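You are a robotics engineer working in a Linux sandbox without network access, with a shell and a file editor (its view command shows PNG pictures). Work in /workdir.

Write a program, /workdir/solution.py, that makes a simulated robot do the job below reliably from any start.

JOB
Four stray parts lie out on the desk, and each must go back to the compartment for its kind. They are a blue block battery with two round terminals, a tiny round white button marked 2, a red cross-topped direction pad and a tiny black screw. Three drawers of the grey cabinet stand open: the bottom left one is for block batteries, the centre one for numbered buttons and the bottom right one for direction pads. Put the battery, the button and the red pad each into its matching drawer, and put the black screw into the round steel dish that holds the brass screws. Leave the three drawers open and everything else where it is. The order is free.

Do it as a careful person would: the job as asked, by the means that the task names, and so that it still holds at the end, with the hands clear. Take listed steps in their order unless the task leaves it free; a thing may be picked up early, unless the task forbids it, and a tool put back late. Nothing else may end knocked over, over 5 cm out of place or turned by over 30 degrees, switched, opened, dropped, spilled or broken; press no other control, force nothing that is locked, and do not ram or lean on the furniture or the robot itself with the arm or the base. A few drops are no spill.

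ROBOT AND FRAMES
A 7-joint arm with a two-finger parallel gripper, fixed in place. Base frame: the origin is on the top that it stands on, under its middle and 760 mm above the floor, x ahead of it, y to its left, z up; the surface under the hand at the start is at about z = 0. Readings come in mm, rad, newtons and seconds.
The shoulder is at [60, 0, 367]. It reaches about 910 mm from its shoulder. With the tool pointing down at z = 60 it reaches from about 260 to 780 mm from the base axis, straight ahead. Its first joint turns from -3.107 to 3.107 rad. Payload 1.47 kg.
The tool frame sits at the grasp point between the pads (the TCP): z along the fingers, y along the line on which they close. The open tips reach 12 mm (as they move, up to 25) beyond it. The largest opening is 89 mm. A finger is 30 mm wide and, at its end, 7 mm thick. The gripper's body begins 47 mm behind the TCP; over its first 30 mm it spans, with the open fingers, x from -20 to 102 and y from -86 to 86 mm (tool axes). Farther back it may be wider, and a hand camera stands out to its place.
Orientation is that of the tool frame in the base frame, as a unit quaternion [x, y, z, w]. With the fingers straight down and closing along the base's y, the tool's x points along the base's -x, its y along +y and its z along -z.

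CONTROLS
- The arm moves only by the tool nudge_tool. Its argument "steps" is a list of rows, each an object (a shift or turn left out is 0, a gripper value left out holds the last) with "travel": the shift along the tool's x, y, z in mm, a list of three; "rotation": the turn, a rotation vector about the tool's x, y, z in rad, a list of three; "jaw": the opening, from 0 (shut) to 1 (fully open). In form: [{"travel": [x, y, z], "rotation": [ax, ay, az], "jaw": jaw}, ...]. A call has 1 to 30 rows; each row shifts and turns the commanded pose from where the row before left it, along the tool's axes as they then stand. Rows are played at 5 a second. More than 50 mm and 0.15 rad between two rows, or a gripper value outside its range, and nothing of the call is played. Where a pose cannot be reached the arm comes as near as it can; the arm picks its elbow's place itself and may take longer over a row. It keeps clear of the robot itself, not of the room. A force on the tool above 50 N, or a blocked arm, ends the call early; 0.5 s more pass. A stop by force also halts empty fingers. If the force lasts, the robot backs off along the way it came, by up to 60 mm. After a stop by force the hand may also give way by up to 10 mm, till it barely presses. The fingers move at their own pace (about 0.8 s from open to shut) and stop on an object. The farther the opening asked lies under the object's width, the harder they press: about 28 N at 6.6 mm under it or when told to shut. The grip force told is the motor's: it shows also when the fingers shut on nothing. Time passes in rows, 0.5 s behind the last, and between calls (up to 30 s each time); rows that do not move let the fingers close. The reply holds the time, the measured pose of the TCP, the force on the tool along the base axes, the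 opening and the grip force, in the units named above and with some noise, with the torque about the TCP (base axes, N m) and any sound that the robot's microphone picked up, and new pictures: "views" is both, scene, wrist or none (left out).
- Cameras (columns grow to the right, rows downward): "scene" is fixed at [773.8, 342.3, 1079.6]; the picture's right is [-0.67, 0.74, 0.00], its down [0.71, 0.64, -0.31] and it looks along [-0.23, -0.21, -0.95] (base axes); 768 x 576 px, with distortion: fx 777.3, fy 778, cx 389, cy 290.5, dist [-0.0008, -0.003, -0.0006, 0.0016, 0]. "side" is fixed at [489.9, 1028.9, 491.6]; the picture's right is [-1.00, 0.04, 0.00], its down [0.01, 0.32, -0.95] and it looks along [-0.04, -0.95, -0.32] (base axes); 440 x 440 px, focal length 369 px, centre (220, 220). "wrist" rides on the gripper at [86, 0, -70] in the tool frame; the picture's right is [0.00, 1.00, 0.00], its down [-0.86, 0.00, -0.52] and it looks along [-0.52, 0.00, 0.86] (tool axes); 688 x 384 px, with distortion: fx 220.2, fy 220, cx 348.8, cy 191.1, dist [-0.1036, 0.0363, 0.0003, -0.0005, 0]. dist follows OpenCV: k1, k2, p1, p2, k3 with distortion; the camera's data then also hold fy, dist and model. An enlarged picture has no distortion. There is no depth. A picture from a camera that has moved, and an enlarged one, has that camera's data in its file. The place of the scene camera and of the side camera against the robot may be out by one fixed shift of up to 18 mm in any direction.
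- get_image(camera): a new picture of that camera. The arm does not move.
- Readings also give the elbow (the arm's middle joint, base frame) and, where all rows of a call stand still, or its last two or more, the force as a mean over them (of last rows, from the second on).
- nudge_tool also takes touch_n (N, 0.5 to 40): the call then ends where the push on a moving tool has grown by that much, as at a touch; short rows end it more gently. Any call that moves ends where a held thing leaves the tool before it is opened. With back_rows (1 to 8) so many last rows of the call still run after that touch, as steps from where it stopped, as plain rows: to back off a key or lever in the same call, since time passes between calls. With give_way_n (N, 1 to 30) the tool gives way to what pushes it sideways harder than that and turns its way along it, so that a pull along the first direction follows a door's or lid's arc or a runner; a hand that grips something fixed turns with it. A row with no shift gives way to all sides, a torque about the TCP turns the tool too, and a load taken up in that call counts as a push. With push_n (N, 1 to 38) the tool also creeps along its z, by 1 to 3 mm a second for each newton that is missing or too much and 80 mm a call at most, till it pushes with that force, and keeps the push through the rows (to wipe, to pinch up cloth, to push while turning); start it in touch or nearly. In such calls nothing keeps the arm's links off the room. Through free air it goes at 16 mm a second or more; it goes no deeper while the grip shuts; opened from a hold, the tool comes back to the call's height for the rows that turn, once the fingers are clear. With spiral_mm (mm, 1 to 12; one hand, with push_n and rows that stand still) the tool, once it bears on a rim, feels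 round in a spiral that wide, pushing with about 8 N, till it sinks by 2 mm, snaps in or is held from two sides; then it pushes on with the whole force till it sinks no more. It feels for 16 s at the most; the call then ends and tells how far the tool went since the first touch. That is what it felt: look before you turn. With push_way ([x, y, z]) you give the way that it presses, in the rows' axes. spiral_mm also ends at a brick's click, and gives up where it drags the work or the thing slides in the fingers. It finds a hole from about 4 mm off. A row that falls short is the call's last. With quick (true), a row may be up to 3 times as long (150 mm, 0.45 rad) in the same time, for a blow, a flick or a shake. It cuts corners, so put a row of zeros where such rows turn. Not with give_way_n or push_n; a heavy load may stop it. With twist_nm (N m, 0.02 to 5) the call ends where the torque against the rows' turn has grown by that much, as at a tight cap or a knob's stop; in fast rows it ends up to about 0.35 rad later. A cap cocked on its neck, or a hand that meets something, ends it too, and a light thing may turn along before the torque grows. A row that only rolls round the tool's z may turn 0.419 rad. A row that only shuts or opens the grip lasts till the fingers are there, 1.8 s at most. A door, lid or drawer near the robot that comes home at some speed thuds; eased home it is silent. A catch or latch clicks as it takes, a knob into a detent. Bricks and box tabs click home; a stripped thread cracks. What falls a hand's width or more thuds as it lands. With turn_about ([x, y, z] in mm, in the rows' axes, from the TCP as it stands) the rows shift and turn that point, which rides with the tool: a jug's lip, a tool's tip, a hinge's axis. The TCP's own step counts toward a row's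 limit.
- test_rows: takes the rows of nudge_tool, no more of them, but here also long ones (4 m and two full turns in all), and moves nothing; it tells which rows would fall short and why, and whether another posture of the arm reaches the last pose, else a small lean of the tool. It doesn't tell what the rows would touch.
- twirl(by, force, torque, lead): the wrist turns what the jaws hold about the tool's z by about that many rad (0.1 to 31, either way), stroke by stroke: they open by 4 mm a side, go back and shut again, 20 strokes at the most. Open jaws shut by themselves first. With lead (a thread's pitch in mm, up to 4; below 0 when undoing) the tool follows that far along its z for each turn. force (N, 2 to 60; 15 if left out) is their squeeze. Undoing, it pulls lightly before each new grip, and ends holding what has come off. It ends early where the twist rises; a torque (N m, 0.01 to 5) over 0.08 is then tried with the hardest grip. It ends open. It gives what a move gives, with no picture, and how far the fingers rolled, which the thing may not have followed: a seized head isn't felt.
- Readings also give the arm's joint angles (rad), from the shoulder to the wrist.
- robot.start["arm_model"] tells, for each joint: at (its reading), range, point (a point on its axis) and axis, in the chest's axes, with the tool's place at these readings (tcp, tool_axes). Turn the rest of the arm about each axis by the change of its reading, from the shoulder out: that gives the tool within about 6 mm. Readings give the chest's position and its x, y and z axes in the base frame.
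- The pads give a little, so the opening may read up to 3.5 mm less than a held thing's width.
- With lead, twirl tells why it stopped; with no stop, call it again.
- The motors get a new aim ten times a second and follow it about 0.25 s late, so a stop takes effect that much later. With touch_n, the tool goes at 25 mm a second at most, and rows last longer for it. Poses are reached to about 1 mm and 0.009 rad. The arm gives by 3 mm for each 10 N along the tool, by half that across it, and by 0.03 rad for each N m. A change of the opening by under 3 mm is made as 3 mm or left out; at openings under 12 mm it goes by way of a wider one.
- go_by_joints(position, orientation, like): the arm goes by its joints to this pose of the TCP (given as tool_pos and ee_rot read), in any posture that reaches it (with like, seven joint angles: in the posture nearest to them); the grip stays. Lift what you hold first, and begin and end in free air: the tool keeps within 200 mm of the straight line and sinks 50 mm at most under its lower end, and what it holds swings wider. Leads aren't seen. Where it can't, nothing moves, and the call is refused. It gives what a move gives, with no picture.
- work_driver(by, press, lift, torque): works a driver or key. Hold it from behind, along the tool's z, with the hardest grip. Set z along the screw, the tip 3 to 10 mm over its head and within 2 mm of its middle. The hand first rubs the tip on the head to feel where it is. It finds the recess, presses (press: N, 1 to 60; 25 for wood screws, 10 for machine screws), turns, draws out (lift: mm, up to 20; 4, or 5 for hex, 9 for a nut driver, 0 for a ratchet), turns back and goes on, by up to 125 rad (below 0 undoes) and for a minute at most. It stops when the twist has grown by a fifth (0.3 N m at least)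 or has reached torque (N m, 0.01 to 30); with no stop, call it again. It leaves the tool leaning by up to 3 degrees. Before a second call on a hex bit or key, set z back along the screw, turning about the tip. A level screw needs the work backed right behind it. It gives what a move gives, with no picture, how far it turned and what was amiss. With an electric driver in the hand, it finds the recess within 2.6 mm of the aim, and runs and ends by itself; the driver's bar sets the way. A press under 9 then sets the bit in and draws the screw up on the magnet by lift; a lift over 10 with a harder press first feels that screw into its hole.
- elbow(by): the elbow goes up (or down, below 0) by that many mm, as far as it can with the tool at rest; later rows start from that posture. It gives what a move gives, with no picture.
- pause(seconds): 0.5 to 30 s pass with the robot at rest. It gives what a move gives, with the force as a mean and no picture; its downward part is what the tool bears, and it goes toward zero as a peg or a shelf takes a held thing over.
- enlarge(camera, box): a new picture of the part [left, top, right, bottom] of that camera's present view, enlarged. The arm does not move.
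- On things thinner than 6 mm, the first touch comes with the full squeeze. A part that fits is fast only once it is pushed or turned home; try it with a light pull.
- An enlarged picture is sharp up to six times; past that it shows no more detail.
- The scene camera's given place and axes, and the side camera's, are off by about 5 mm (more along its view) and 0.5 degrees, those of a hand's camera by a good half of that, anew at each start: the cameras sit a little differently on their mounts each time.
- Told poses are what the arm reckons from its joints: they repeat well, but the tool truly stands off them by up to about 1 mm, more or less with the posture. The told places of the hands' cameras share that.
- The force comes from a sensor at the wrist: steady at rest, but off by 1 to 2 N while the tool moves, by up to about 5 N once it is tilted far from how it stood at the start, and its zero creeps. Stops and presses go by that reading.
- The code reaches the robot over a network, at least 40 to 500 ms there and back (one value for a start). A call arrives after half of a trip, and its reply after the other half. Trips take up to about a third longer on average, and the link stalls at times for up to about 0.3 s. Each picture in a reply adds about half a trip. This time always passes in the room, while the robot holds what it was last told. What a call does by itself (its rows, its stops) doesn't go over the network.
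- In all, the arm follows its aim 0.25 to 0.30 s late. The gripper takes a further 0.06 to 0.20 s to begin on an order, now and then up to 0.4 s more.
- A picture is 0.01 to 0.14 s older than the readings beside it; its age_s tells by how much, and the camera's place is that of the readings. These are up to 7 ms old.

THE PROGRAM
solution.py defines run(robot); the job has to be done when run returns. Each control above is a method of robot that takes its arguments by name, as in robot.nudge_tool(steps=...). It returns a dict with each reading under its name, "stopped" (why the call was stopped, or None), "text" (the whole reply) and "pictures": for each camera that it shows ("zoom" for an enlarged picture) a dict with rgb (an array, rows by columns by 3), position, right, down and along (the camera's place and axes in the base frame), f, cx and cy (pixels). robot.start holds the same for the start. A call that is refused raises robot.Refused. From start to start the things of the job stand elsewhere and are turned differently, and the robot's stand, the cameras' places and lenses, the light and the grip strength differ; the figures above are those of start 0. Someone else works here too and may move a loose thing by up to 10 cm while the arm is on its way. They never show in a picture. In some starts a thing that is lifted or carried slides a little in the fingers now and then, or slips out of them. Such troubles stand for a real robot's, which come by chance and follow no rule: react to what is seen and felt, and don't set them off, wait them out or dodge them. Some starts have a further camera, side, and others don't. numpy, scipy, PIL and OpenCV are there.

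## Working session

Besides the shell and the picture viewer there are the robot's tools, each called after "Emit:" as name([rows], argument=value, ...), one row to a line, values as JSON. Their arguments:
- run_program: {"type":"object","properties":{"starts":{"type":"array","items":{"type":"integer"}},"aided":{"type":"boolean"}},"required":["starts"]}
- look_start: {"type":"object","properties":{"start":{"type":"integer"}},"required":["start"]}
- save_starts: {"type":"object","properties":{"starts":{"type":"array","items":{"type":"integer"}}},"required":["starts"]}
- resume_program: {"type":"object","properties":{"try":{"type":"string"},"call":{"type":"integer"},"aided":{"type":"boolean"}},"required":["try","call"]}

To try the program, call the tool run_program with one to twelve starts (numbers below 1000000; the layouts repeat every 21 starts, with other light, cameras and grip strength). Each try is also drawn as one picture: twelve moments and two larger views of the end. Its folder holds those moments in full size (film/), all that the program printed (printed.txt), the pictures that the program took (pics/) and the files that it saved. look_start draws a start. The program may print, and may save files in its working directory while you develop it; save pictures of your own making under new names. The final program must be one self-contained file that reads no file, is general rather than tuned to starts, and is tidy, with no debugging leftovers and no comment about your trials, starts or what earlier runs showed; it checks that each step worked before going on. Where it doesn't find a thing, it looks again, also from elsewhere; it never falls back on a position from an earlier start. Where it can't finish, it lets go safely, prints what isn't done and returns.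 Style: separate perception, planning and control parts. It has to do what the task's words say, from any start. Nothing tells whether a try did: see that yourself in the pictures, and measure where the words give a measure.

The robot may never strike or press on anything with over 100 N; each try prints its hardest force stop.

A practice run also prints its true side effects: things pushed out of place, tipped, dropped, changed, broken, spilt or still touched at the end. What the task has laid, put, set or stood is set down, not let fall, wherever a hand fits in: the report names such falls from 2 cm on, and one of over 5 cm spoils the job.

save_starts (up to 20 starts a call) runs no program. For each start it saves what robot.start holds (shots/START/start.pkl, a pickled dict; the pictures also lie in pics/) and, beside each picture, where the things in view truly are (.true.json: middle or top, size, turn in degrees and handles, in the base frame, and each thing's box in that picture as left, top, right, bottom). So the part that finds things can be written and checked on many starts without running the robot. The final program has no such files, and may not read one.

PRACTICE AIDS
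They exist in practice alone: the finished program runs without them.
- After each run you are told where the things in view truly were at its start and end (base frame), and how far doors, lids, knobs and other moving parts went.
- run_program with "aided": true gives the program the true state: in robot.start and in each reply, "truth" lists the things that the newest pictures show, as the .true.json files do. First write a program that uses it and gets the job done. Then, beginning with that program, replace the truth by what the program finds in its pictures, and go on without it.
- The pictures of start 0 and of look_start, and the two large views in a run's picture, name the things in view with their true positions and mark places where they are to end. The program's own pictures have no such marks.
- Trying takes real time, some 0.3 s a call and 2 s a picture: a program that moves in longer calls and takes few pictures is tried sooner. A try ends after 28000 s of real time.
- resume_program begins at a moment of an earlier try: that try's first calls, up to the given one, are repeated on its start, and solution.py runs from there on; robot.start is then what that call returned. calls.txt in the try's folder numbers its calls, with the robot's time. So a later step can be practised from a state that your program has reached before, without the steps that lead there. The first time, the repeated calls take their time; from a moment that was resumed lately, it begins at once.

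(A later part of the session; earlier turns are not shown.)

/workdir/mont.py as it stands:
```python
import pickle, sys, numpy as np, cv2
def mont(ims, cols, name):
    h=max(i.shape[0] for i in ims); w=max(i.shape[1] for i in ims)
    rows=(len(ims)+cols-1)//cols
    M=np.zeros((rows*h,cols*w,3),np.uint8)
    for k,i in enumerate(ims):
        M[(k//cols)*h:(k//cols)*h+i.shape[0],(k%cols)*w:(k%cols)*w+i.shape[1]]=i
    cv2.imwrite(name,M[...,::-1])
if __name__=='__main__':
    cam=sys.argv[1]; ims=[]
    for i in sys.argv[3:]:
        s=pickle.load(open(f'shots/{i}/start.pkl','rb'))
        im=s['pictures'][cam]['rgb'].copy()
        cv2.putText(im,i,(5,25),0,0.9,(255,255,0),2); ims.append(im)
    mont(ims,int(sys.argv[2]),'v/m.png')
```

```bash
cd /workdir && cat src/d_control.py src/z_debug.py
```

```text
# ======================================================================================================
# Control
# ======================================================================================================

# Longest row in mm: in free travel, with a part in the fingers, in tight places, and feeling for a surface.
BRISK, GENTLE, CAUTIOUS, CREEPING = 42.0, 24.0, 6.0, 1.0
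TEST_ROW, MM_PER_RAD = 330.0, 300.0
ROWS_PER_CALL = 30
# Fingers that shut further than this hold nothing.
EMPTY_OPENING = 1.8


class Hand:
    """The arm with its gripper and camera. The azimuth in `stance` counts on past a full turn."""

    def __init__(self, robot):
        self.robot = robot
        self.stance, self.held_width = np.zeros(6), None
        self.note(robot.start, 0.0)
        self.first_picture = robot.start["pictures"]["wrist"]
        camera, axes = View(self.first_picture), attitude(self.stance)
        self.lens = Lens((camera.position - self.stance[:3]) @ axes, axes.T @ camera.axes)
        self.mount_error = np.zeros(3)

    @property
    def is_contorted(self):
        """Whether the elbow has drifted far to one side, or the wrist has turned over."""
        return abs(self.joints[2]) > 0.9 or abs(self.joints[4]) > 1.9 or self.joints[5] < -0.4

    def call(self, control, **arguments):
        try:
            return getattr(self.robot, control)(**arguments)
        except self.robot.Refused as refusal:
            raise Trouble(f"the robot refused {control}: {refusal}") from refusal

    def note(self, reply, azimuth):
        self.stance = to_stance(reply["tool_pos"], Rotation.from_quat(reply["ee_rot"]).as_matrix())
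        self.stance[3] = azimuth + wrap(self.stance[3] - azimuth)
        self.opening, self.grip_force, self.joints = reply["width"], reply["gripper_force"], reply["joint angles"]

    def rows(self, stances):
        """Rows that lead from the present stance through the given ones."""
        stances = np.vstack([self.stance, stances])
        axes = attitude(stances)
        travels = (np.diff(stances[:, :3], axis=0)[:, None] @ axes[:-1])[:, 0]
        turns = Rotation.from_matrix(axes[:-1].transpose(0, 2, 1) @ axes[1:]).as_rotvec()
        return [{"travel": travel.tolist(), "rotation": turn.tolist()} for travel, turn in zip(travels, turns)]

    def aligned(self, stances):
        """Stances shifted by whole turns so that the first of them continues the present azimuth."""
        stances = np.array(stances, float, ndmin=2)
        stances[:, 3] += 2 * np.pi * round((self.stance[3] - stances[0, 3]) / (2 * np.pi))
        return stances

    def can_follow(self, *paths):
        """Whether the arm reaches every stance along paths that follow on from one another."""
        stances = [self.stance]
        for path in paths:
            path = np.array(path, float, ndmin=2)
            path[:, 3] += 2 * np.pi * round((stances[-1][3] - path[0, 3]) / (2 * np.pi))
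            for goal in path:
                pieces = int(np.ceil(leg_size(stances[-1], goal) / TEST_ROW - 0.01))
                stances += list(np.linspace(stances[-1], goal, pieces + 1)[1:])
        if len(stances) == 1:
            return True
        try:
            return not self.call("test_rows", steps=self.rows(stances[1:])).get("would fall short")
        except Trouble:
            return False

    def move(self, goal, pace=BRISK, touch=None, **options):
        """Go straight to a stance; with `touch` (N), stop at a contact and tell whether there was one."""
        if touch is not None:
            options["touch_n"] = touch
        origin, size = self.stance, leg_size(self.stance, goal)
        if size < 0.8:
            return False
        rows_needed = size / pace * (1.0 if touch else np.pi / 2)
        calls = int(np.ceil(rows_needed / (ROWS_PER_CALL - 2)))
        for end in np.linspace(origin, goal, calls + 1)[1:]:
            shares = np.linspace(0, 1, int(rows_needed / calls) + (2 if touch else 4))[1:, None]
            shares = shares if touch else (1 - np.cos(np.pi * shares)) / 2
            reply = self.call("nudge_tool", steps=self.rows(self.stance + shares * (end - self.stance)), **options)
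            self.note(reply, end[3])
            if self.check_hold(reply):
                return self.move(goal, pace, touch, **options)
            if reply["stopped"] and touch and "force" in reply["stopped"]:
                return True
            if reply["stopped"]:
                raise Trouble(f"the arm was stopped ({reply['stopped']})")
            if leg_size(self.stance, end) > 12 and "give_way_n" not in options:
                raise FellShort("the arm did not get where it was sent")
        return False

    def check_hold(self, reply):
        """Make sure that a part is still held; tells whether the arm stopped only because it turned in the fingers."""
        if self.held_width is None:
            return False
        gave_way, earlier = "left the tool" in (reply["stopped"] or ""), self.held_width
        if gave_way:
            self.shut()
        if self.opening < EMPTY_OPENING:
            self.held_width = None
            raise Dropped("the part slipped out of the fingers")
        self.held_width = self.opening
        return gave_way and self.opening < earlier - 1.0

    def follow(self, stances, pace=BRISK):
        """Go along a path that begins where the hand is."""
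        for goal in self.aligned(stances)[1:]:
            self.move(goal, pace)

    def retrace(self, trail):
        """Go back through stances that were passed, the last first."""
        for goal in trail[::-1]:
            self.move(goal, GENTLE)

    def jump(self, stance, joints):
        """Go to a stance by the joints, in the posture nearest to the given one; failing that, roll the tool first."""
        goal = {"position": stance[:3].tolist(), "like": list(joints),
                "orientation": Rotation.from_matrix(attitude(stance)).as_quat().tolist()}
        try:
            reply = self.call("go_by_joints", **goal)
        except Trouble:
            roll = [{"rotation": [0.0, 0.0, 0.7 * (joints[6] - self.joints[6]) / ROWS_PER_CALL]}] * ROWS_PER_CALL
            self.note(self.call("nudge_tool", steps=roll), stance[3])
            reply = self.call("go_by_joints", **goal)
        self.note(reply, stance[3])
        if reply["stopped"]:
            raise Trouble(f"the arm was stopped ({reply['stopped']})")

    def open(self, opening):
        self.held_width = None
        if abs(opening - self.opening) > 1.5 or self.grip_force > 5:
            self.note(self.call("nudge_tool", steps=[{"jaw": min(opening / MAX_OPENING, 1.0)}]), self.stance[3])

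    def shut(self, **options):
        self.note(self.call("nudge_tool", steps=[{"jaw": 0.0}], **options), self.stance[3])

    def grip(self, narrowest, widest, **options):
        """Shut the fingers, and make sure that they stopped on something of about the width expected."""
        self.shut(**options)
        if not max(narrowest - 5.0, EMPTY_OPENING) < self.opening < widest + 4.0:
            raise Trouble(f"the fingers closed to {self.opening:.1f} mm instead of {widest:.0f} mm")
        self.held_width = self.opening

    def look(self, points=None):
        """An enlarged picture from the hand's camera that frames the given points, or all that it sees."""
        axes = attitude(self.stance)
        camera_axes = dict(zip(("right", "down", "along"), (axes @ self.lens.axes).T))
        whole = View({**self.first_picture, **camera_axes, "position": self.stance[:3] + axes @ self.lens.position})
        middle, half = whole.size / 2, whole.size / 2
        if points is not None:
            pixels = np.clip(whole.project(points), 0, whole.size)
            half = half * np.clip((np.ptp(pixels, axis=0) / whole.size).max(), 1 / 6, 1.0)
            middle = np.clip((pixels.min(0) + pixels.max(0)) / 2, half, whole.size - half)
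        frame = np.clip(np.r_[middle - half, middle + half], 0, np.tile(whole.size, 2))
        picture = self.call("enlarge", camera="wrist", box=frame.tolist())["pictures"]["zoom"]
        view = View(picture, None, self.mount_error)
        axes = view.axes @ self.lens.axes.T
        view.tool = (view.told_position - axes @ self.lens.position, axes, self.opening)
        return view

    def look_at_fingers(self):
        tips = hand_boxes(self.opening)[:4] + np.array([[-6.0], [6.0]])
        return self.look(box_corners(tips[:2]).reshape(-1, 3) @ attitude(self.stance).T + self.stance[:3])


def leg_size(start, goal):
    """Length of a leg in mm, or its turn in the same measure if that is more."""
    return max(np.linalg.norm(goal[:3] - start[:3]), MM_PER_RAD * np.abs(goal[3:] - start[3:]).sum())


# ---------------- debug harness
import pickle, time, sys, traceback
np.set_printoptions(suppress=True, precision=1, linewidth=220)
LOG = []; TRUE = []
def D(*a):
    with open('log.txt', 'a') as f: print(*a, file=f)
_look = Hand.look
def look(self, points=None):
    v = _look(self, points)
    names = [f.name for f in traceback.extract_stack()[-6:-1] if f.name not in ('look', 'look_at', 'w', 'run', '_run', 'front_view')]
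    LOG.append(dict(tag=names[-1], view=dict(v.__dict__), stance=self.stance.copy(), cab=JOB.cabinet and (JOB.cabinet.origin, JOB.cabinet.yaw, JOB.cabinet.pushed_in)))
    D('LOOK', len(LOG) - 1, names[-1], 'f %.0f' % v.focal[0], 'eye', (JOB.cabinet.to_local(v.position) if JOB.cabinet else v.position).round(), np.degrees(self.stance[3:]).round())
    return v
Hand.look = look
def short(r):
    if isinstance(r, Part): return 'Part(%s %s yaw %.0f h %.0f q %.2f)' % (r.kind, r.centre[:2], np.degrees(r.yaw) % 180, r.size[2], r.quality)
    if isinstance(r, Cabinet): return 'Cab(%s %.2f)' % (r.origin[:2], np.degrees(r.yaw))
    if isinstance(r, Release): return 'Rel(b%.0f o%.0f w %.0f gtilt %.0f gcost %.0f at %s %s drop %.0f h %.0f sink %.0f hang %.0f cost %.0f)' % (r.grasp.purchase.bite, r.grasp.purchase.offset, r.grasp.width, np.degrees(r.grasp.stance[5]), r.grasp.cost, JOB.cabinet.to_local(r.grasp.load.posed(r.stance)[0]).round(), np.degrees(r.stance[3:] - [JOB.cabinet.yaw, 0, 0]).round(), r.drop, r.height, r.sink, r.hang, r.cost)
    if isinstance(r, Route): return 'Route(%s)' % [JOB.cabinet.to_local(s[:3]).round().astype(int).tolist() for s in r.stances]
    if isinstance(r, Place): return 'Place(%s)' % r.centre
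    if isinstance(r, (list, tuple)): return '[' + ', '.join(short(x) for x in r[:4]) + ']'
    if isinstance(r, float): return '%.2f' % r
    return str(r)[:80]
def wrapit(owner, name, skip_empty=False):
    f = owner[name] if isinstance(owner, dict) else getattr(owner, name)
    def w(*a, **k):
        t = time.process_time(); r = f(*a, **k)
        if not (skip_empty and not r): D('  ', name, short(r), '%.1fs' % (time.process_time() - t))
        return r
    if isinstance(owner, dict): owner[name] = w
    else: setattr(owner, name, w)
for n in ('guess_cabinet', 'fit_cabinet', 'measure_mount_error', 'measure_push', 'measure_dish', 'brass_area', 'newcomer_area', 'measure_white'): wrapit(globals(), n)
for n in ('find_parts', 'find_dishes'): wrapit(globals(), n, True)
for n in ('plan_transfer', 'look_again', 'straighten'): wrapit(Job, n)
class Spy:
    def __init__(s, r): s.r = r; s.start = r.start; s.Refused = r.Refused
    def __getattr__(s, n):
        def call(**k):
            try: r = getattr(s.r, n)(**k)
            except s.Refused as e: D('    REFUSED', n, e); raise
            for t in r.get('truth') or []: TRUE.append((len(LOG), t))
            s.n = s.__dict__.get('n', 0) + 1
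            if n == 'test_rows':
                if r.get('would fall short'): D('    test_rows', len(k['steps']), str(r['would fall short'])[:300])
            elif n != 'enlarge':
                D('    #%d' % s.n, n[:5], len(k.get('steps', [])), k.get('touch_n', ''), (JOB.cabinet.to_local(r['tool_pos']) if JOB.cabinet else np.array(r['tool_pos'])), 'w', r['width'], 'F', np.array(r['force']), 'q', np.array(r['joint angles']), (r['stopped'] or '')[:90], r.get('sound') or '')
            return r
        return call
_run = run
_init = Job.__init__
def init(self, robot):
    global JOB
    JOB = self; _init(self, robot)
Job.__init__ = init
_print = print
def print(*a, **k):
    _print(*a, **k)
    if 'file' not in k: D('PRINT', *a)
def run(robot):
    try: _run(Spy(robot))
    except Exception: _print(traceback.format_exc()[-1500:])
    finally:
        pickle.dump(dict(log=LOG, true=TRUE, white=JOB.white, mount=JOB.hand.mount_error, cab=JOB.cabinet and (JOB.cabinet.origin, JOB.cabinet.yaw), desk=JOB.desk and JOB.desk.filled), open('L.pkl', 'wb'))
        _print('cpu %.0f' % time.process_time())
```

```bash
cd /workdir && sed -n 1,310p src/e_job.py
```

```text
# ======================================================================================================
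# The job
# ======================================================================================================

# Patches of the desk to look over, as (x, y) in the cabinet's frame: where work goes on, then all around.
NEAR_PATCHES = [(390, -70), (180, -70), (170, 170), (170, 410), (390, 410), (390, 170)]
FAR_PATCHES = [(380, 640), (150, 640), (0, 330), (280, 290), (280, 50), (540, 50), (290, -200), (60, -270)]
PATCH_HALF = (125.0, 140.0)
ATTEMPTS = 12
# What ends an attempt: a trouble that was noticed, or a picture that shows too little to be measured at all.
SETBACKS = (Trouble, ValueError, IndexError, cv2.error)
STEEP_TILT = 0.6
# A part is carried no higher than this over where it is let go, unless there is no other way.
LOW_CARRY = 150.0
# Rather than let a part go from higher than this in a drawer, the hand first takes it anew on the open desk.
LOW_RELEASE = 18.0
# How far a drawer is slid in to get at a part beside it, and from where on it is pulled out again.
DEEPEST_PUSH, AJAR = 108.0, 15.0
# How high over the dish the hand stops to see that it is still there, and how hard the tips bear on the desk.
DISH_HEADROOM, DESK_PRELOAD = 20.0, 2.0


def square(centre, half, height=0.0):
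    """Corners and middle of a level square, optionally also at a height above it."""
    offsets = np.r_[CORNER_SIGNS * [half, half, 0.5] + [0, 0, 0.5], [[0, 0, 0]]]
    return np.unique(centre + offsets * [1, 1, height], axis=0)


class Job:
    def __init__(self, robot):
        self.hand, self.arm = Hand(robot), ArmModel(robot.start)
        self.first_views = [View(picture) for picture in robot.start["pictures"].values()]
        self.cabinet = self.white = self.desk = None
        self.cabinet_views, self.calibrated = [], False
        self.sightings = {kind: [] for kind in PART_SIZE}
        self.dish_sightings = []
        self.last_seen, self.failed_grasps = {}, {kind: [] for kind in PART_SIZE}
        self.left, self.laid_out, self.unchecked_drawers = list(PART_SIZE), set(), set()

    # ---- Getting about -------------------------------------------------------------------------------

    def room(self, target=None, without=(), hollow=None):
        """The room as it is known now; the part `target` and the discs `without` do not count as obstacles."""
        others = [self.sightings[kind][0] for kind in self.left
                  if self.sightings[kind] and (target is None or kind != target.kind)]
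        others += [Part("dish", rim - DISH_RIM / 2 * UP, 0.0, DISH_SIZE) for _, rim in self.dish_sightings[:1]]
        if target is not None:
            without = [*without, (target.centre, target.radius + 5 + target.size[2] / 6)]
        return Room(self.arm, self.cabinet, (self.desk.clutter(others, without),), hollow)

    def go_to_any(self, goals, room):
        """Go to the first of some stances that the arm can get to, and tell whether there was one."""
        for goal in goals[:5]:
            for route in islice(plan_routes(room, self.hand.stance, goal, self.hand.opening), 3):
                if self.hand.can_follow(route.stances):
                    self.hand.follow(route.stances)
                    return True
        return False

    def travel(self, goals, room):
        """Go to one of some stances, starting anew from the plain posture if the arm cannot get there."""
        if not self.hand.is_contorted:
            with suppress(FellShort):
                if self.go_to_any(goals, room):
                    return
        self.straighten()
        if not self.go_to_any(goals, room):
            raise Trouble("no clear way leads there")

    def straighten(self):
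        """Bring the arm into its plain posture. That swings the hand, so it is done high over the open desk."""
        hand, shoulder = self.hand, self.arm.shoulder * [1, 1, 0]
        towards = self.cabinet.to_base([290, 0, 0]) - shoulder
        bearing = np.arctan2(towards[1], towards[0])
        home = np.r_[shoulder + 380 * heading(bearing) + 390 * UP, bearing, 0.0, 0.0]
        azimuths = (hand.stance[3], *(bearing + np.array([0.0, 1.3, -1.3])))
        with suppress(FellShort):
            self.go_to_any([np.r_[home[:3], azimuth, 0.0, 0.0] for azimuth in azimuths], self.room())
        if np.linalg.norm(hand.stance[:3] - home[:3]) > 60:
            with suppress(FellShort):
                self.rise()
            for position in (np.r_[hand.stance[:2], home[2]], home[:3]):
                with suppress(FellShort):
                    hand.move(np.r_[position, hand.stance[3:]])
        hand.jump(home, [bearing, -0.4, 0.0, 2.1, 0.0, 1.4, 0.0])

    def line_up(self, stance):
        """Take on a steep tilt high up and from the plain posture, where the wrist bends the right way for it."""
        if abs(stance[5]) > STEEP_TILT:
            self.straighten()
            path = self.hand.aligned([np.r_[self.hand.stance[:3], stance[3], 0.0, tilt] for tilt in (0.0, stance[5])])
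            if self.hand.can_follow(path):
                self.hand.follow([self.hand.stance, *path])

    def rise(self):
        """Get out of any tight place, to where the fingers may open."""
        room = self.room(hollow=self.cabinet.drawer_under(self.hand.stance[:3]))
        ways, _ = escapes(room, self.hand.stance, self.hand.opening, None, EMPTY_MARGINS + (22, 0, 0, 0))
        if len(ways):
            self.hand.follow(without_repeats(ways[0]), GENTLE)

    def face(self, bearing):
        """Look out in a direction from close by the robot, where nothing else can stand."""
        shoulder = self.arm.shoulder * [1, 1, 0]
        offset = self.hand.stance[:3] - shoulder
        present = np.arctan2(offset[1], offset[0])
        if self.hand.stance[2] > 340 and np.hypot(*offset[:2]) > 330:
            self.hand.move(np.r_[shoulder + 310 * heading(present) + self.hand.stance[2] * UP, self.hand.stance[3:]])
        for angle in np.linspace(present, bearing, int(abs(bearing - present) / 1.0) + 2)[1:]:
            stance = np.r_[shoulder + 385 * heading(angle) + 310 * UP, angle + np.pi + 0.4, 0.0, -0.55]
            self.hand.jump(stance, [angle, -0.7, 0.0, 2.3, 0.0, 0.6, 2.7])

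    # ---- Finding things ------------------------------------------------------------------------------

    def look(self, targets):
        view = self.hand.look(targets)
        self.desk.add(view)
        return view

    def look_at(self, targets, eye, leeway=40.0, hollow=None, frame=None):
        """Bring the camera to where it sees the targets from near `eye`, and take a picture of them or of `frame`."""
        room = self.room(hollow=hollow)
        self.travel(plan_looks(room, self.hand.lens, self.hand.stance, targets, eye, self.hand.opening, leeway), room)
        return self.look(targets if frame is None else frame)

    def find_cabinet(self):
        """Turn to where the first pictures suggest the cabinet is, if that is nearby, and on round until it shows."""
        guess, _ = guess_cabinet(self.first_views, cell=6.0)
        likely, here = (np.arctan2(point[1], point[0]) for point in (guess.origin, self.hand.stance))
        bearings = list(here + np.array([0.0, 0.7, -0.7, 0.35, -0.35, 1.4, -1.4, 2.1, -2.1, 2.8, -2.8]))
        bearings.insert(0 if abs(likely - here) < 0.9 else 3, likely)
        for bearing in np.clip(bearings, -2.7, 2.7):
            with suppress(Trouble):
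                self.face(bearing)
            guess, _ = guess_cabinet([self.hand.look()], cell=5.0)
            view = self.hand.look(guess.to_base(box_corners(box((-45, 95), (-190, 190), (0, 200)))))
            guess, labels = guess_cabinet([view], guess.origin, 320.0, 2.0, guess.yaw + np.radians(np.arange(-9, 10)))
            cabinet, edges = fit_cabinet([view], guess, (9.0, 6.0, 4.0, 3.0))
            if labels > 3.0 and edges > 0.5:
                self.cabinet, self.white = cabinet, measure_white(view, cabinet)
                self.desk, self.cabinet_views = DeskMap(cabinet, self.white), [view]
                return
        raise Trouble("the cabinet was not found")

    def calibrate(self):
        """Measure how the camera sits on the hand, once its fingers show against a bright ground."""
        if not self.calibrated:
            error, share = measure_mount_error([self.hand.look_at_fingers()])
            if share > 0.8:
                self.hand.mount_error[:], self.calibrated = error, True

    def refit_cabinet(self, view):
        cabinet, edges = fit_cabinet([*self.cabinet_views, view], self.cabinet)
        if edges < 0.35:
            raise Trouble("the open drawers do not show where they were expected")
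        self.cabinet = cabinet
        self.cabinet_views = [*self.cabinet_views[-8:], view]

    def note_sightings(self, view, near):
        """Keep, the likeliest first, whatever in a picture may be one of the stray parts or the dish."""
        for kind in self.left:
            known = sorted(find_parts(view, kind, self.white, self.cabinet, near) + self.sightings[kind],
                           key=lambda part: -part.quality)
            self.sightings[kind] = [part for rank, part in enumerate(known)
                                    if all(np.linalg.norm(part.centre - other.centre) > 20 for other in known[:rank])]
        if "screw" in self.left:
            self.dish_sightings = sorted(find_dishes(view, self.cabinet, near, 450.0) + self.dish_sightings,
                                         key=lambda sighting: -sighting[0])

    def look_over(self, patch, height):
        corners = self.cabinet.to_base(np.r_[patch, 0.0] + np.unique(CORNER_SIGNS * [*PATCH_HALF, 0], axis=0))
        middle = corners.mean(0)
        view = self.look_at(np.r_[corners, [middle]], middle + height * UP, 70.0)
        self.calibrate()
        self.note_sightings(view, middle)
        return view

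    def front_view(self):
        """A low view of the drawers, which also shows the nook under the centre one."""
        targets = self.cabinet.to_base([(75, y, z) for y in (-175, 175) for z in (0, 80)]
                                       + [(75, 0, 155), (-20, 0, 0), (-20, 0, 45), (140, 0, 0)])
        return self.look_at(targets, self.cabinet.to_base([300, 0, 175]))

    def survey(self, patches, height):
        """Look over patches of the desk and into the nook, yielding each picture."""
        for patch in patches:
            try:
                if patch == "nook":
                    view = self.front_view()
                    self.note_sightings(view, self.cabinet.to_base([50, 0, 0]))
                else:
                    view = self.look_over(patch, height)
            except Trouble as trouble:
                print(f"could not look everywhere: {trouble}")
            else:
                yield view

    def searches(self, name):
        """Look for a thing in ever more places, giving the caller a turn before and after each picture."""
        yield
        patches = NEAR_PATCHES + ["nook"] + FAR_PATCHES
        if name in self.last_seen:
            x, y, _ = self.cabinet.to_local(self.last_seen[name])
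            patches[:6] = sorted(NEAR_PATCHES, key=lambda patch: np.hypot(patch[0] - x, patch[1] - y))
            patches[:0] = [(max(x, 150), y)] + ["nook"] * bool(x < 220 and abs(y) < 200)
        yield from self.survey(patches, 330.0)

    def best_match(self, view, expected, place, least_quality=0.5):
        """The likeliest part of the expected kind in a picture; what lies in the dish is not a stray."""
        for part in find_parts(view, expected.kind, self.white, self.cabinet, expected.centre):
            in_dish = place.name == "dish" and np.linalg.norm((part.centre - place.centre)[:2]) < DISH_RADIUS
            if part.quality > least_quality and not in_dish:
                return part
        return None

    def inspect(self, sighting, place):
        """Look closely at a sighting, or around it if nothing lies there; gives the part or None."""
        for _ in range(2):
            foot, eye = sighting.centre * [1, 1, 0], sighting.centre + 190 * UP
            if self.cabinet.overhangs(foot):
                eye = self.cabinet.to_base([230, self.cabinet.to_local(foot)[1] / 2, 150])
            frame = square(foot, 25 + 1.5 * sighting.radius, sighting.size[2])
            view = self.look_at(square(foot, sighting.radius, sighting.size[2]), eye, frame=frame)
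            found = self.best_match(view, sighting, place)
            if found is not None:
                return found
            sighting = self.best_match(self.look(square(foot, 125.0)), sighting, place, 0.6)
            if sighting is None:
                break
        return None

    def locate(self, kind, place):
        """The stray part of a kind, freshly measured from close by."""
        refuted = []
        for _ in self.searches(kind):
            while self.sightings[kind]:
                sighting = self.sightings[kind][0]
                if all(np.linalg.norm(sighting.centre - spot) > 12 for spot in refuted):
                    refuted.append(sighting.centre)
                    self.last_seen.setdefault(kind, sighting.centre)
                    try:
                        part = self.inspect(sighting, place)
                    except Trouble as trouble:
                        print(f"could not look everywhere: {trouble}")
                        part = None
                    if part is not None:
                        self.sightings[kind][0], self.last_seen[kind] = part, part.centre
                        return part
                self.sightings[kind].pop(0)
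        raise Trouble("it was not found")

    def note_push(self, view, drawer):
        push = measure_push(view, self.cabinet, drawer)
        self.cabinet = self.cabinet.with_push(drawer, push if push > AJAR / 2 else 0.0)
        self.unchecked_drawers.discard(drawer)

    def look_into(self, drawer):
        """Look into a drawer from above and note how far it stands open; gives the snapshot."""
        low, high = self.cabinet.with_push(drawer, 0.0).inside(drawer)
        corners = box_corners(np.array([low + [20, 8, 0], high - [8, 8, 0]]))
        targets = self.cabinet.to_base(corners[corners[:, 2] < low[2] + 1])
        eye = self.cabinet.to_base([30, (low[1] + high[1]) / 2, low[2] + 250])
        frame = self.cabinet.to_base(box_corners(np.array([low - [0, 12, 0], high + [26, 12, 0]])))
        view = self.look_at(targets, eye, hollow=drawer, frame=frame)
        self.note_push(view, drawer)
        return Snapshot(view, self.hand.stance, frame)

    def examine_drawer(self, kind):
        """Look into a part's drawer; gives it as a place."""
        snapshot = self.look_into(DRAWER_OF[kind])
        self.refit_cabinet(snapshot.view)
        return drawer_place(snapshot, self.cabinet, kind)

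    def inspect_dish(self, guess):
        """Look closely at what may be the dish with the brass screws, or around it; gives it as a place or None."""
        for _ in range(2):
            frame = square(guess, DISH_RADIUS + 22)
            view = self.look_at(square(guess, DISH_FLOOR_RADIUS - 4), guess + 210 * UP, frame=frame)
            quality, centre = measure_dish(view, self.cabinet, guess, 25.0)
            if quality > 0.5 and np.linalg.norm(centre - guess) < 20 and brass_area(view, self.white, centre) > 12:
                self.dish_sightings.insert(0, (np.inf, centre))
                return dish_place(Snapshot(view, self.hand.stance, frame), centre)
            nearby = find_dishes(self.look(square(guess, 160.0)), self.cabinet, guess, 220.0)
            if not nearby:
                break
            guess = nearby[0][1]
        return None

    def examine_dish(self):
        """Find the dish and look into it; gives it as a place."""
        refuted = []
        for _ in self.searches("dish"):
            while self.dish_sightings:
                _, guess = self.dish_sightings.pop(0)
                if all(np.linalg.norm(guess - spot) > 25 for spot in refuted):
                    refuted.append(guess)
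                    self.last_seen.setdefault("dish", guess)
                    try:
                        place = self.inspect_dish(guess)
                    except Trouble as trouble:
                        print(f"could not look everywhere: {trouble}")
                        place = None
                    if place is not None:
                        return place
        raise Trouble("the dish was not found")

    # ---- Handling parts ------------------------------------------------------------------------------

    def plan_carries(self, release, place):
        """Routes that take a part from where it lies to its release; into the dish they lead straight down."""
```

```bash
cd /workdir && sed -n 311,620p src/e_job.py
```

```text
        grasp, headroom = release.grasp, DISH_HEADROOM * (place.name == "dish")
        room = self.room(grasp.part, [(place.centre, DISH_RADIUS + 12)] if headroom else [], place.drawer)
        room = replace(room, clutter=(*room.clutter, place.contents))
        goal = shifted(release.stance, headroom * UP)
        routes = islice(plan_routes(room, grasp.stance, goal, grasp.release_opening, grasp.load), 2)
        return [with_felt_end(room, route.with_descent(headroom) if headroom else route, grasp.release_opening,
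                              grasp.load) for route in routes]

    def release_choices(self, part, place):
        """Lists of ways to set a part down, the most careful first; the others only once it has been laid out."""
        room, grasps = self.room(), plan_grasps(self.room(part), part, self.failed_grasps[part.kind])
        choosy = place.name == "drawer" and part.kind not in self.laid_out
        for lean in LEANS[part.kind][:1 if choosy else None]:
            releases = plan_releases(room, place, grasps, lean)
            if place.name == "dish":
                releases.sort(key=lambda release: release.cost + 40 * hidden_share(
                    self.hand.lens, shifted(release.stance, DISH_HEADROOM * UP), place.centre))
            yield [release for release in releases if release.hang < LOW_RELEASE or not choosy][:8]

    def plan_transfer(self, part, place):
        """A release, the route to hover over its grasp and the route that carries the part; None if out of reach."""
        if self.hand.is_contorted:
            self.straighten()
        for releases in self.release_choices(part, place):
            for ceiling, release in product((LOW_CARRY, np.inf), releases):
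                grasp = release.grasp
                carries = [route for route in self.plan_carries(release, place)
                           if route.stances[:, 2].max() < release.stance[2] + ceiling]
                if carries:
                    self.line_up(grasp.stance)
                    approaches = plan_routes(self.room(), self.hand.stance, grasp.hover, grasp.opening)
                    for approach, carry in product(islice(approaches, 2), carries):
                        if self.hand.can_follow(approach.stances, carry.stances):
                            return release, approach, carry
        return None

    def look_again(self, part, place):
        """From the hover: the part as it lies now, or None if it has gone."""
        view = self.look(square(part.centre * [1, 1, 0], 18 + 1.5 * part.radius, part.size[2]))
        if view.sees(part.corners(), self.cabinet).mean() < 0.6:
            return part
        return self.best_match(view, part, place, 0.3)

    def close_in(self, grasp, shift):
        """From the hover, feel the way down to a part and grip it; a screw is taken with the tips on the desk."""
        hand, on_desk = self.hand, TIP_HEIGHT[grasp.part.kind] == 0
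        goal = hand.aligned(shifted(grasp.stance, shift))[0]
        hover, along = hand.stance, attitude(goal)[:, 2]
        try:
            if hand.move(shifted(goal, -7 * along), CAUTIOUS, touch=4.0):
                raise Trouble("the fingers met something on the way down")
            touched = hand.move(shifted(goal, 3.0 * on_desk * along), CREEPING, touch=2.5)
            if (touched and hand.stance[2] > goal[2] + 2.5) or (on_desk and not touched):
                raise Trouble("the fingers did not get down beside it")
            if on_desk:
                hand.move(shifted(hand.stance, -DESK_PRELOAD * UP), CREEPING)
            hand.grip(grasp.width if grasp.square else min(grasp.part.size), grasp.width)
        except Trouble:
            self.failed_grasps[grasp.part.kind].append(grasp.stance)
            if hand.grip_force > 5:
                hand.open(grasp.opening)
            hand.move(hover, GENTLE)
            raise

    def carry(self, release, route, place):
        """Take the held part along a route and set it down; if that fails, bring it back to where it lay."""
        hand, grasp = self.hand, release.grasp
        way_out, way_in = np.split(hand.aligned(route.stances), [len(route.way_out)])
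        way_out[:, :3] += hand.stance[:3] - way_out[0, :3]
        trail = [hand.stance]
        try:
            for goal in (*way_out[1:], way_in[0]):
                hand.move(goal, GENTLE)
                trail.append(goal)
            if place.name == "dish" and hidden_share(hand.lens, hand.stance, place.centre) < 0.6:
                self.confirm_dish(place)
            self.lower(release, way_in, trail)
        except Dropped:
            hand.retrace(trail[len(way_out):])
            raise
        except Trouble:
            self.failed_grasps[grasp.part.kind].append(grasp.stance)
            self.set_back(grasp, trail)
            raise
        hand.open(grasp.release_opening)
        hand.retrace(trail[len(way_out):])

    def lower(self, release, way_in, trail):
        """Feel along the way in and on down as far as the hand fits, adding the stances passed to `trail`."""
        hand, end = self.hand, way_in[-1]
        for goal in way_in[1:]:
            if hand.move(goal, CAUTIOUS, touch=3.5):
                aside, above = np.linalg.norm((hand.stance - end)[:2]), hand.stance[2] - end[2]
                if aside > 8 or release.drop + above > LONGEST_DROP:
                    raise Trouble("the hand met something on the way in")
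                return
            trail.append(goal)
        touched = hand.move(shifted(end, -release.sink * UP), CREEPING, touch=2.5)
        if touched and hand.stance[2] > end[2] - release.height + 4:
            hand.move(shifted(hand.stance, 2.0 * UP), CREEPING)

    def set_back(self, grasp, trail):
        """Go back along a trail and let go where it began."""
        hand = self.hand
        hand.retrace(trail[1:])
        hand.move(trail[0], CAUTIOUS, touch=3.0)
        hand.open(grasp.opening)
        hand.move(shifted(hand.stance, -HOVER * attitude(hand.stance)[:, 2]), GENTLE)

    def confirm_dish(self, place):
        """From over the dish, make sure that it is still there, and keep the picture to compare with afterwards."""
        frame = place.snapshots[0].frame
        view = self.look(frame)
        quality, centre = measure_dish(view, self.cabinet, place.centre, 20.0)
        if quality < 0.28 or np.linalg.norm((centre - place.centre)[:2]) > 9:
            raise Trouble("the dish is not where it was")
        place.snapshots.insert(0, Snapshot(view, self.hand.stance, frame))

    def transfer(self, kind, place):
        """Find a part and take it to a place; tells whether a way was found to do so.

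        The fingers go down only where two pictures agree that the part lies.
        """
        earlier = None
        for _ in range(4):
            part = self.locate(kind, place)
            plan = self.plan_transfer(part, place)
            if plan is None:
                return False
            release, approach, route = plan
            self.hand.open(release.grasp.opening)
            self.hand.follow(approach.stances)
            seen = self.look_again(part, place)
            witness = next((other for other in (seen, earlier) if other is not None and other.lies_like(part)), None)
            if witness is not None:
                break
            earlier = part
            self.free_hand()
        else:
            raise Trouble("it never lay where it had just been seen")
        self.close_in(release.grasp, (witness.centre - part.centre) / 2)
        self.desk.forget(part)
        try:
            self.carry(release, route, place)
            centre = release.grasp.load.posed(release.stance)[0]
        except Dropped as trouble:
            print(f"{kind}: {trouble}")
            centre = release.grasp.load.posed(self.hand.stance)[0]
        self.last_seen[kind], self.sightings[kind] = centre, []
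        if place.name == "desk":
            self.sightings[kind] = [replace(part, centre=np.r_[centre[:2], part.centre[2]])]
        return True

    def free_hand(self):
        """Lower whatever is still held until it touches, get out into the open and spread the fingers."""
        hand = self.hand
        if hand.held_width is not None:
            opening, hand.held_width = hand.opening + 8, None
            hand.move(np.r_[hand.stance[:2], 20.0, hand.stance[3:]], CAUTIOUS, touch=3.0)
            hand.open(opening)
        if hand.opening < MAX_OPENING - 5:
            self.rise()
            hand.open(MAX_OPENING)

    def retake(self, before, place):
        """Take a snapshot of a place again, from the same stance or else from near it."""
        hand = self.hand
        if np.linalg.norm(hand.stance[:3] - before.stance[:3]) > 3:
            self.free_hand()
            room = self.room(hollow=place.drawer)
            nearby = plan_looks(room, hand.lens, before.stance, place.centre[None], before.view.position, hand.opening)
            self.travel([before.stance, *nearby], room)
        view = self.look(before.frame)
        if place.drawer is not None:
            self.note_push(view, place.drawer)
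        return view

    def has_arrived(self, kind, place):
        """Look into a place again, for a part that was not there before."""
        least_area = 0.3 * PART_SIZE[kind][0] * PART_SIZE[kind][1]
        return any(newcomer_area(place, before.view, self.retake(before, place), kind) > least_area
                   for before in place.snapshots)

    # ---- A part under the centre drawer --------------------------------------------------------------

    def handle_grips(self, drawer, pushed_in):
        """Ways to hold a drawer's handle. If things beside it seem to be in the way, a slanting view tells more."""
        mirror = np.array([1, drawer[0], 1])
        beside = box_corners(box((40, 180), (180, 260), (0, 100))) * mirror
        for eye in ((230, 40, 210), (320, 220, 200), (200, 400, 230)):
            if not plan_handle_grips(self.room(), drawer, pushed_in):
                with suppress(Trouble):
                    self.look_at(self.cabinet.to_base(beside), self.cabinet.to_base(eye * mirror))
        return plan_handle_grips(self.room(), drawer, pushed_in)

    def slide_drawer(self, drawer, pushed_in):
        """Slide a drawer by its handle until it is pushed in so far, and look where it ended."""
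        hand, outward, before = self.hand, self.cabinet.outward, self.cabinet.pushed_in.get(drawer, 0.0)
        self.free_hand()
        goals = [shifted(grip, HANDLE_APPROACH * outward) for grip in self.handle_grips(drawer, pushed_in)]
        if goals:
            self.line_up(goals[0])
            hand.open(HANDLE_OPENING)
        if not self.go_to_any(goals, self.room()):
            raise Trouble("no clear way leads to a drawer's handle")
        self.unchecked_drawers.add(drawer)
        self.cabinet = self.cabinet.with_push(drawer, min(before, pushed_in))
        try:
            hand.move(shifted(hand.stance, -HANDLE_APPROACH * outward), CAUTIOUS, touch=3.0)
            hand.grip(2 * HANDLE_HALF, 2 * HANDLE_HALF, give_way_n=4.0)
            hand.move(shifted(hand.stance, (before - pushed_in) * outward), CAUTIOUS, give_way_n=6.0)
        except Trouble as trouble:
            print(f"drawer: {trouble}")
        hand.open(HANDLE_OPENING)
        with suppress(FellShort):
            hand.move(shifted(hand.stance, (HANDLE_APPROACH + max(pushed_in - before, 0.0)) * outward), GENTLE)
        self.free_hand()
        self.look_into(drawer)

    def drawers_ajar(self):
        """The drawers that should stand open but are slid in, the lower ones first."""
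        return sorted((drawer for drawer, push in self.cabinet.pushed_in.items() if push > AJAR),
                      key=lambda drawer: drawer[1])

    def reopen_drawers(self):
        """Pull out the drawers that are slid in, after a look at any that has not been seen since it was handled."""
        for drawer in list(self.unchecked_drawers):
            with suppress(Trouble):
                self.look_into(drawer)
        for drawer in self.drawers_ajar():
            for _ in range(3):
                if drawer in self.drawers_ajar():
                    try:
                        self.slide_drawer(drawer, 0.0)
                    except Trouble as trouble:
                        print(f"drawer: {trouble}")

    def bring_into_the_open(self, kind):
        """Move a part that is hard to get at onto the bare desk, sliding drawers out of the way if need be."""
        part = self.sightings[kind][0]
        place = open_place(self.room(part).clutter[0], self.cabinet, self.arm.shoulder)
        self.laid_out.add(kind)
        if self.transfer(kind, place) or not self.cabinet.overhangs(part.centre):
            return
        neighbour = (1 if self.cabinet.to_local(part.centre)[1] > 0 else -1, 0)
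        try:
            for drawer in (CENTRE_DRAWER, neighbour):
                self.slide_drawer(drawer, DEEPEST_PUSH)
                if self.transfer(kind, place):
                    return
        finally:
            self.reopen_drawers()

    # ---- The whole job -------------------------------------------------------------------------------

    def put_away(self, kind):
        """One attempt at a part; tells whether it now lies in its place."""
        self.free_hand()
        place = self.examine_drawer(kind) if kind in DRAWER_OF else self.examine_dish()
        if place.drawer in self.drawers_ajar():
            raise Trouble("its drawer is not fully open")
        if not self.transfer(kind, place):
            print(f"{kind}: it cannot be carried straight from where it lies")
            self.bring_into_the_open(kind)
            return False
        return self.has_arrived(kind, place)

    def recover(self):
        """After a trouble: free the hand, straighten the arm and leave the drawers as they should be."""
        for step in (self.free_hand, self.straighten, self.reopen_drawers):
            with suppress(*SETBACKS):
                step()

    def do(self):
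        self.find_cabinet()
        self.cabinet_views = list(self.survey(NEAR_PATCHES + ["nook"], 380.0)) or self.cabinet_views
        self.cabinet, _ = fit_cabinet(self.cabinet_views, self.cabinet)
        for kind in list(self.left):
            for _ in range(ATTEMPTS):
                try:
                    if self.put_away(kind):
                        self.left.remove(kind)
                        print(f"{kind}: put away")
                        break
                except SETBACKS as trouble:
                    print(f"{kind}: {trouble}")
                    self.recover()
        self.free_hand()
        self.reopen_drawers()


def run(robot):
    job = Job(robot)
    try:
        job.do()
    except SETBACKS as trouble:
        print(f"stopped: {trouble}")
    ajar = job.unchecked_drawers or (job.cabinet and job.drawers_ajar())
    undone = job.left + ["a drawer may not be fully open"] * bool(ajar)
    print("not done: " + ", ".join(undone) if undone else "all four parts are put away")
```

```bash
cd /workdir && cat t100.py lib.py lg.sh truth.py | head -200; ls runs | tail -8; ls shots | head -50
```

```text
# offline: carries for all parts from logged states
from lib import *
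import re
class H: pass
def job_for(L,i):
    j=Job.__new__(Job); j.arm=ARM; j.cabinet=Cabinet(*L['log'][i]['cab']); _,j.desk=desk_until(L,i)
    j.hand=H(); j.hand.lens=LENS; j.failed_grasps={k:[] for k in PART_SIZE}; j.laid_out=set(); j.dish_sightings=[]
    return j
s0=pickle.load(open('shots/13/start.pkl','rb'))
class R: start=s0
LENS=Hand(R).lens
def show(j,r): return ' '.join('(%d,%d,%d)'%tuple(j.cabinet.to_local(s[:3])) for s in r.way_out)+' | '+' '.join('(%d,%d,%d)'%tuple(j.cabinet.to_local(s[:3])) for s in r.way_in)+' felt %d spin %.0f'%(getattr(r,'felt',0),np.degrees(r.stances[-1,3]-r.stances[0,3]))
def cases(run,kinds):
    L=load(run); txt=open(rundir(run)+'/log.txt').read()
    def found(kind):
        m=re.search(r'Part\(%s \[ *(-?[\d.]+) +(-?[\d.]+) *\] yaw (\d+) h (\d+) q (1.00|0.9)'%kind,txt)
        return m and Part(kind,np.array([float(m[1]),float(m[2]),PART_SIZE[kind][2]/2]),np.radians(float(m[3])),PART_SIZE[kind])
    parts={k:found(k) for k in PART_SIZE}; order=list(PART_SIZE)
    for kind in kinds:
        if parts[kind] is None: continue
        left=order[order.index(kind):]
        if kind=='screw':
            ii=[i for i,e in enumerate(L['log']) if e['tag']=='inspect_dish']
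            if not ii: continue
            i=ii[-1]; j=job_for(L,i); e=L['log'][i]
            q,c=measure_dish(e['v'],j.cabinet,np.r_[L['truth']['screw dish']['centre'][:2],24.],110.); j.dish_sightings=[(1,c)]
            place=dish_place(Snapshot(e['v'],e['stance'],None),c)
        else:
            cab=Cabinet(*L['cab']); y=DRAWER_OF[kind][0]*116
            i=[i for i,e in enumerate(L['log']) if e['tag']=='look_into' and abs(cab.to_local(e['v'].position)[1]-y)<45][0]
            j=job_for(L,i+1); j.cabinet=replace(j.cabinet,pushed_in={}); e=L['log'][i]
            place=drawer_place(Snapshot(e['v'],e['stance'],None),j.cabinet,kind)
        j.left=left; j.sightings={k:[p] if p else [] for k,p in parts.items()}
        for k in order[:order.index(kind)]:
            if parts[k]: j.desk.forget(parts[k])
        yield j,parts[kind],place
def plan(j,part,place):
    for releases in j.release_choices(part,place):
        for ceiling,release in product((LOW_CARRY,np.inf),releases):
            c=[r for r in j.plan_carries(release,place) if r.stances[:,2].max()<release.stance[2]+ceiling]
            if c: return release,c[0]
if __name__=='__main__':
  for run in sys.argv[2:]:
    for j,part,place in cases(run,sys.argv[1].split(',')):
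        t=time.process_time(); p=plan(j,part,place); tag=''
        if p is None:
            place=open_place(j.room(part).clutter[0],j.cabinet,ARM.shoulder); p=plan(j,part,place); tag='DESK'
        print(run,'L%d'%(start_of(run)%21),part.kind,tag,'%.0fs'%(time.process_time()-t),p and 'tilt %.0f hang %.0f '%(np.degrees(p[0].grasp.stance[5]),p[0].hang)+show(j,p[1]),flush=True)
import pickle,glob,sys,time,numpy as np,cv2
for f in('a_models','b_perception','c_planning','d_control','e_job'): exec(open(f'/workdir/src/{f}.py').read())
from mont import mont
import truth
np.set_printoptions(suppress=True,precision=2,linewidth=220)
def rundir(n):
    a,_,b=str(n).partition('.');return glob.glob('/workdir/runs/%03d_start%s'%(int(a),b or '*'))[0]
def start_of(n): return int(rundir(n).split('start')[1].split('_')[0])
def load(n):
    L=pickle.load(open(rundir(n)+'/L.pkl','rb'))
    for e in L['log']:
        v=View.__new__(View);v.__dict__.update(e['view']);e['v']=v
    L['start']=start_of(n)
    d,o,u,_=truth.layout(L['start']%21);L['truth']=d;L['tcab']=Cabinet(np.r_[o,0],np.arctan2(u[1],u[0]))
    return L
def label(im,t):
    im=np.ascontiguousarray(im).copy();cv2.putText(im,str(t),(5,22),0,0.7,(255,255,0),2);return im
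if __name__=='__main__':
    L=load(sys.argv[1]);ids=[int(a) for a in sys.argv[2:]]
    mont([label(L['log'][i]['v'].rgb,f"{i} {L['log'][i]['tag']}") for i in ids],2 if len(ids)<9 else 3,'v/m.png')
def desk_until(L,i):
    cab=Cabinet(*L['log'][i]['cab']);desk=DeskMap(Cabinet(*next(e['cab'] for e in L['log'] if e['cab'])),L['white'])
    for e in L['log'][:i+1]:
        if e['tag'] not in('find_cabinet','look_at_fingers'): desk.add(e['v'])
    return cab,desk
ARM=ArmModel(pickle.load(open('/workdir/shots/13/start.pkl','rb')))
#!/bin/bash
# lg.sh RUN [grep -v pattern]
d=$(python3 -c "
import glob,sys
a,_,b='$1'.partition('.');print(glob.glob('/workdir/runs/%03d_start%s'%(int(a),b or '*'))[0])")
grep -v "${2:-^$}" $d/log.txt | sed -e 's/  */ /g; s/\[ /[/g' | cut -c1-${3:-220}
import pickle, json, numpy as np, glob
def things(i):
    out=[]
    for f in glob.glob(f'shots/{i}/pics/*.true.json'):
        out+=json.load(open(f))['things']
    return out
def layout(L):
    th=[]
    for i in (L,L+21,L+42):
        th+=things(i)
    d={}
    for t in th:
        p=t.get('centre',t.get('top'))
        if t['name']=='block battery' and p[2]>30: continue
        if t['name']=='face button' and p[2]>30: continue
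        d.setdefault(t['name'],t)
    for n,off in (('middle middle',0),('bottom left',116),('bottom right',-116)):
        t=d.get(n+' spares cabinet drawer inside')
        if t:
            a=np.radians(t['yaw']-90); u=np.array([np.cos(a),np.sin(a)]); v=np.array([u[1],-u[0]])
            o=np.array(t['top'][:2])-off*v
            return d,o,u,v
    return d,None,None,None
if __name__=='__main__':
    for L in range(21):
        d,o,u,v=layout(L)
        if o is None: print(L,None); continue
        f=lambda p: (int((np.array(p[:2])-o)@u),int((np.array(p[:2])-o)@v))
        print(L,'o',o.round(),'u',u.round(2),'base',f([0,0]),*[(n[-6:],f(d[n]['centre']),int(d[n]['yaw']-np.degrees(np.arctan2(u[1],u[0])))%180) for n in ('block battery','face button','red direction pad','screw dish') if n in d])
    al={}
    for L in range(21):
        d,o,u,v=layout(L)
        if o is None: continue
        for n,t in d.items():
            p=t.get('centre',t.get('top'))
            al.setdefault(n,[]).append((int((np.array(p[:2])-o)@u),int((np.array(p[:2])-o)@v),p[2],t.get('size')))
    for n,l in al.items():
        a=np.array([x[:2] for x in l]); print(n,len(l),a.min(0),a.max(0),l[0][2],l[0][3])
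041_start126
041_start127
041_start128
042_start117
042_start118
042_start121
042_start125
043_start118
0
1
10
11
12
13
14
15
16
17
18
19
2
20
21
22
23
24
25
26
27
28
29
3
30
31
32
33
34
35
36
37
38
39
4
5
6
7
79
8
9
```

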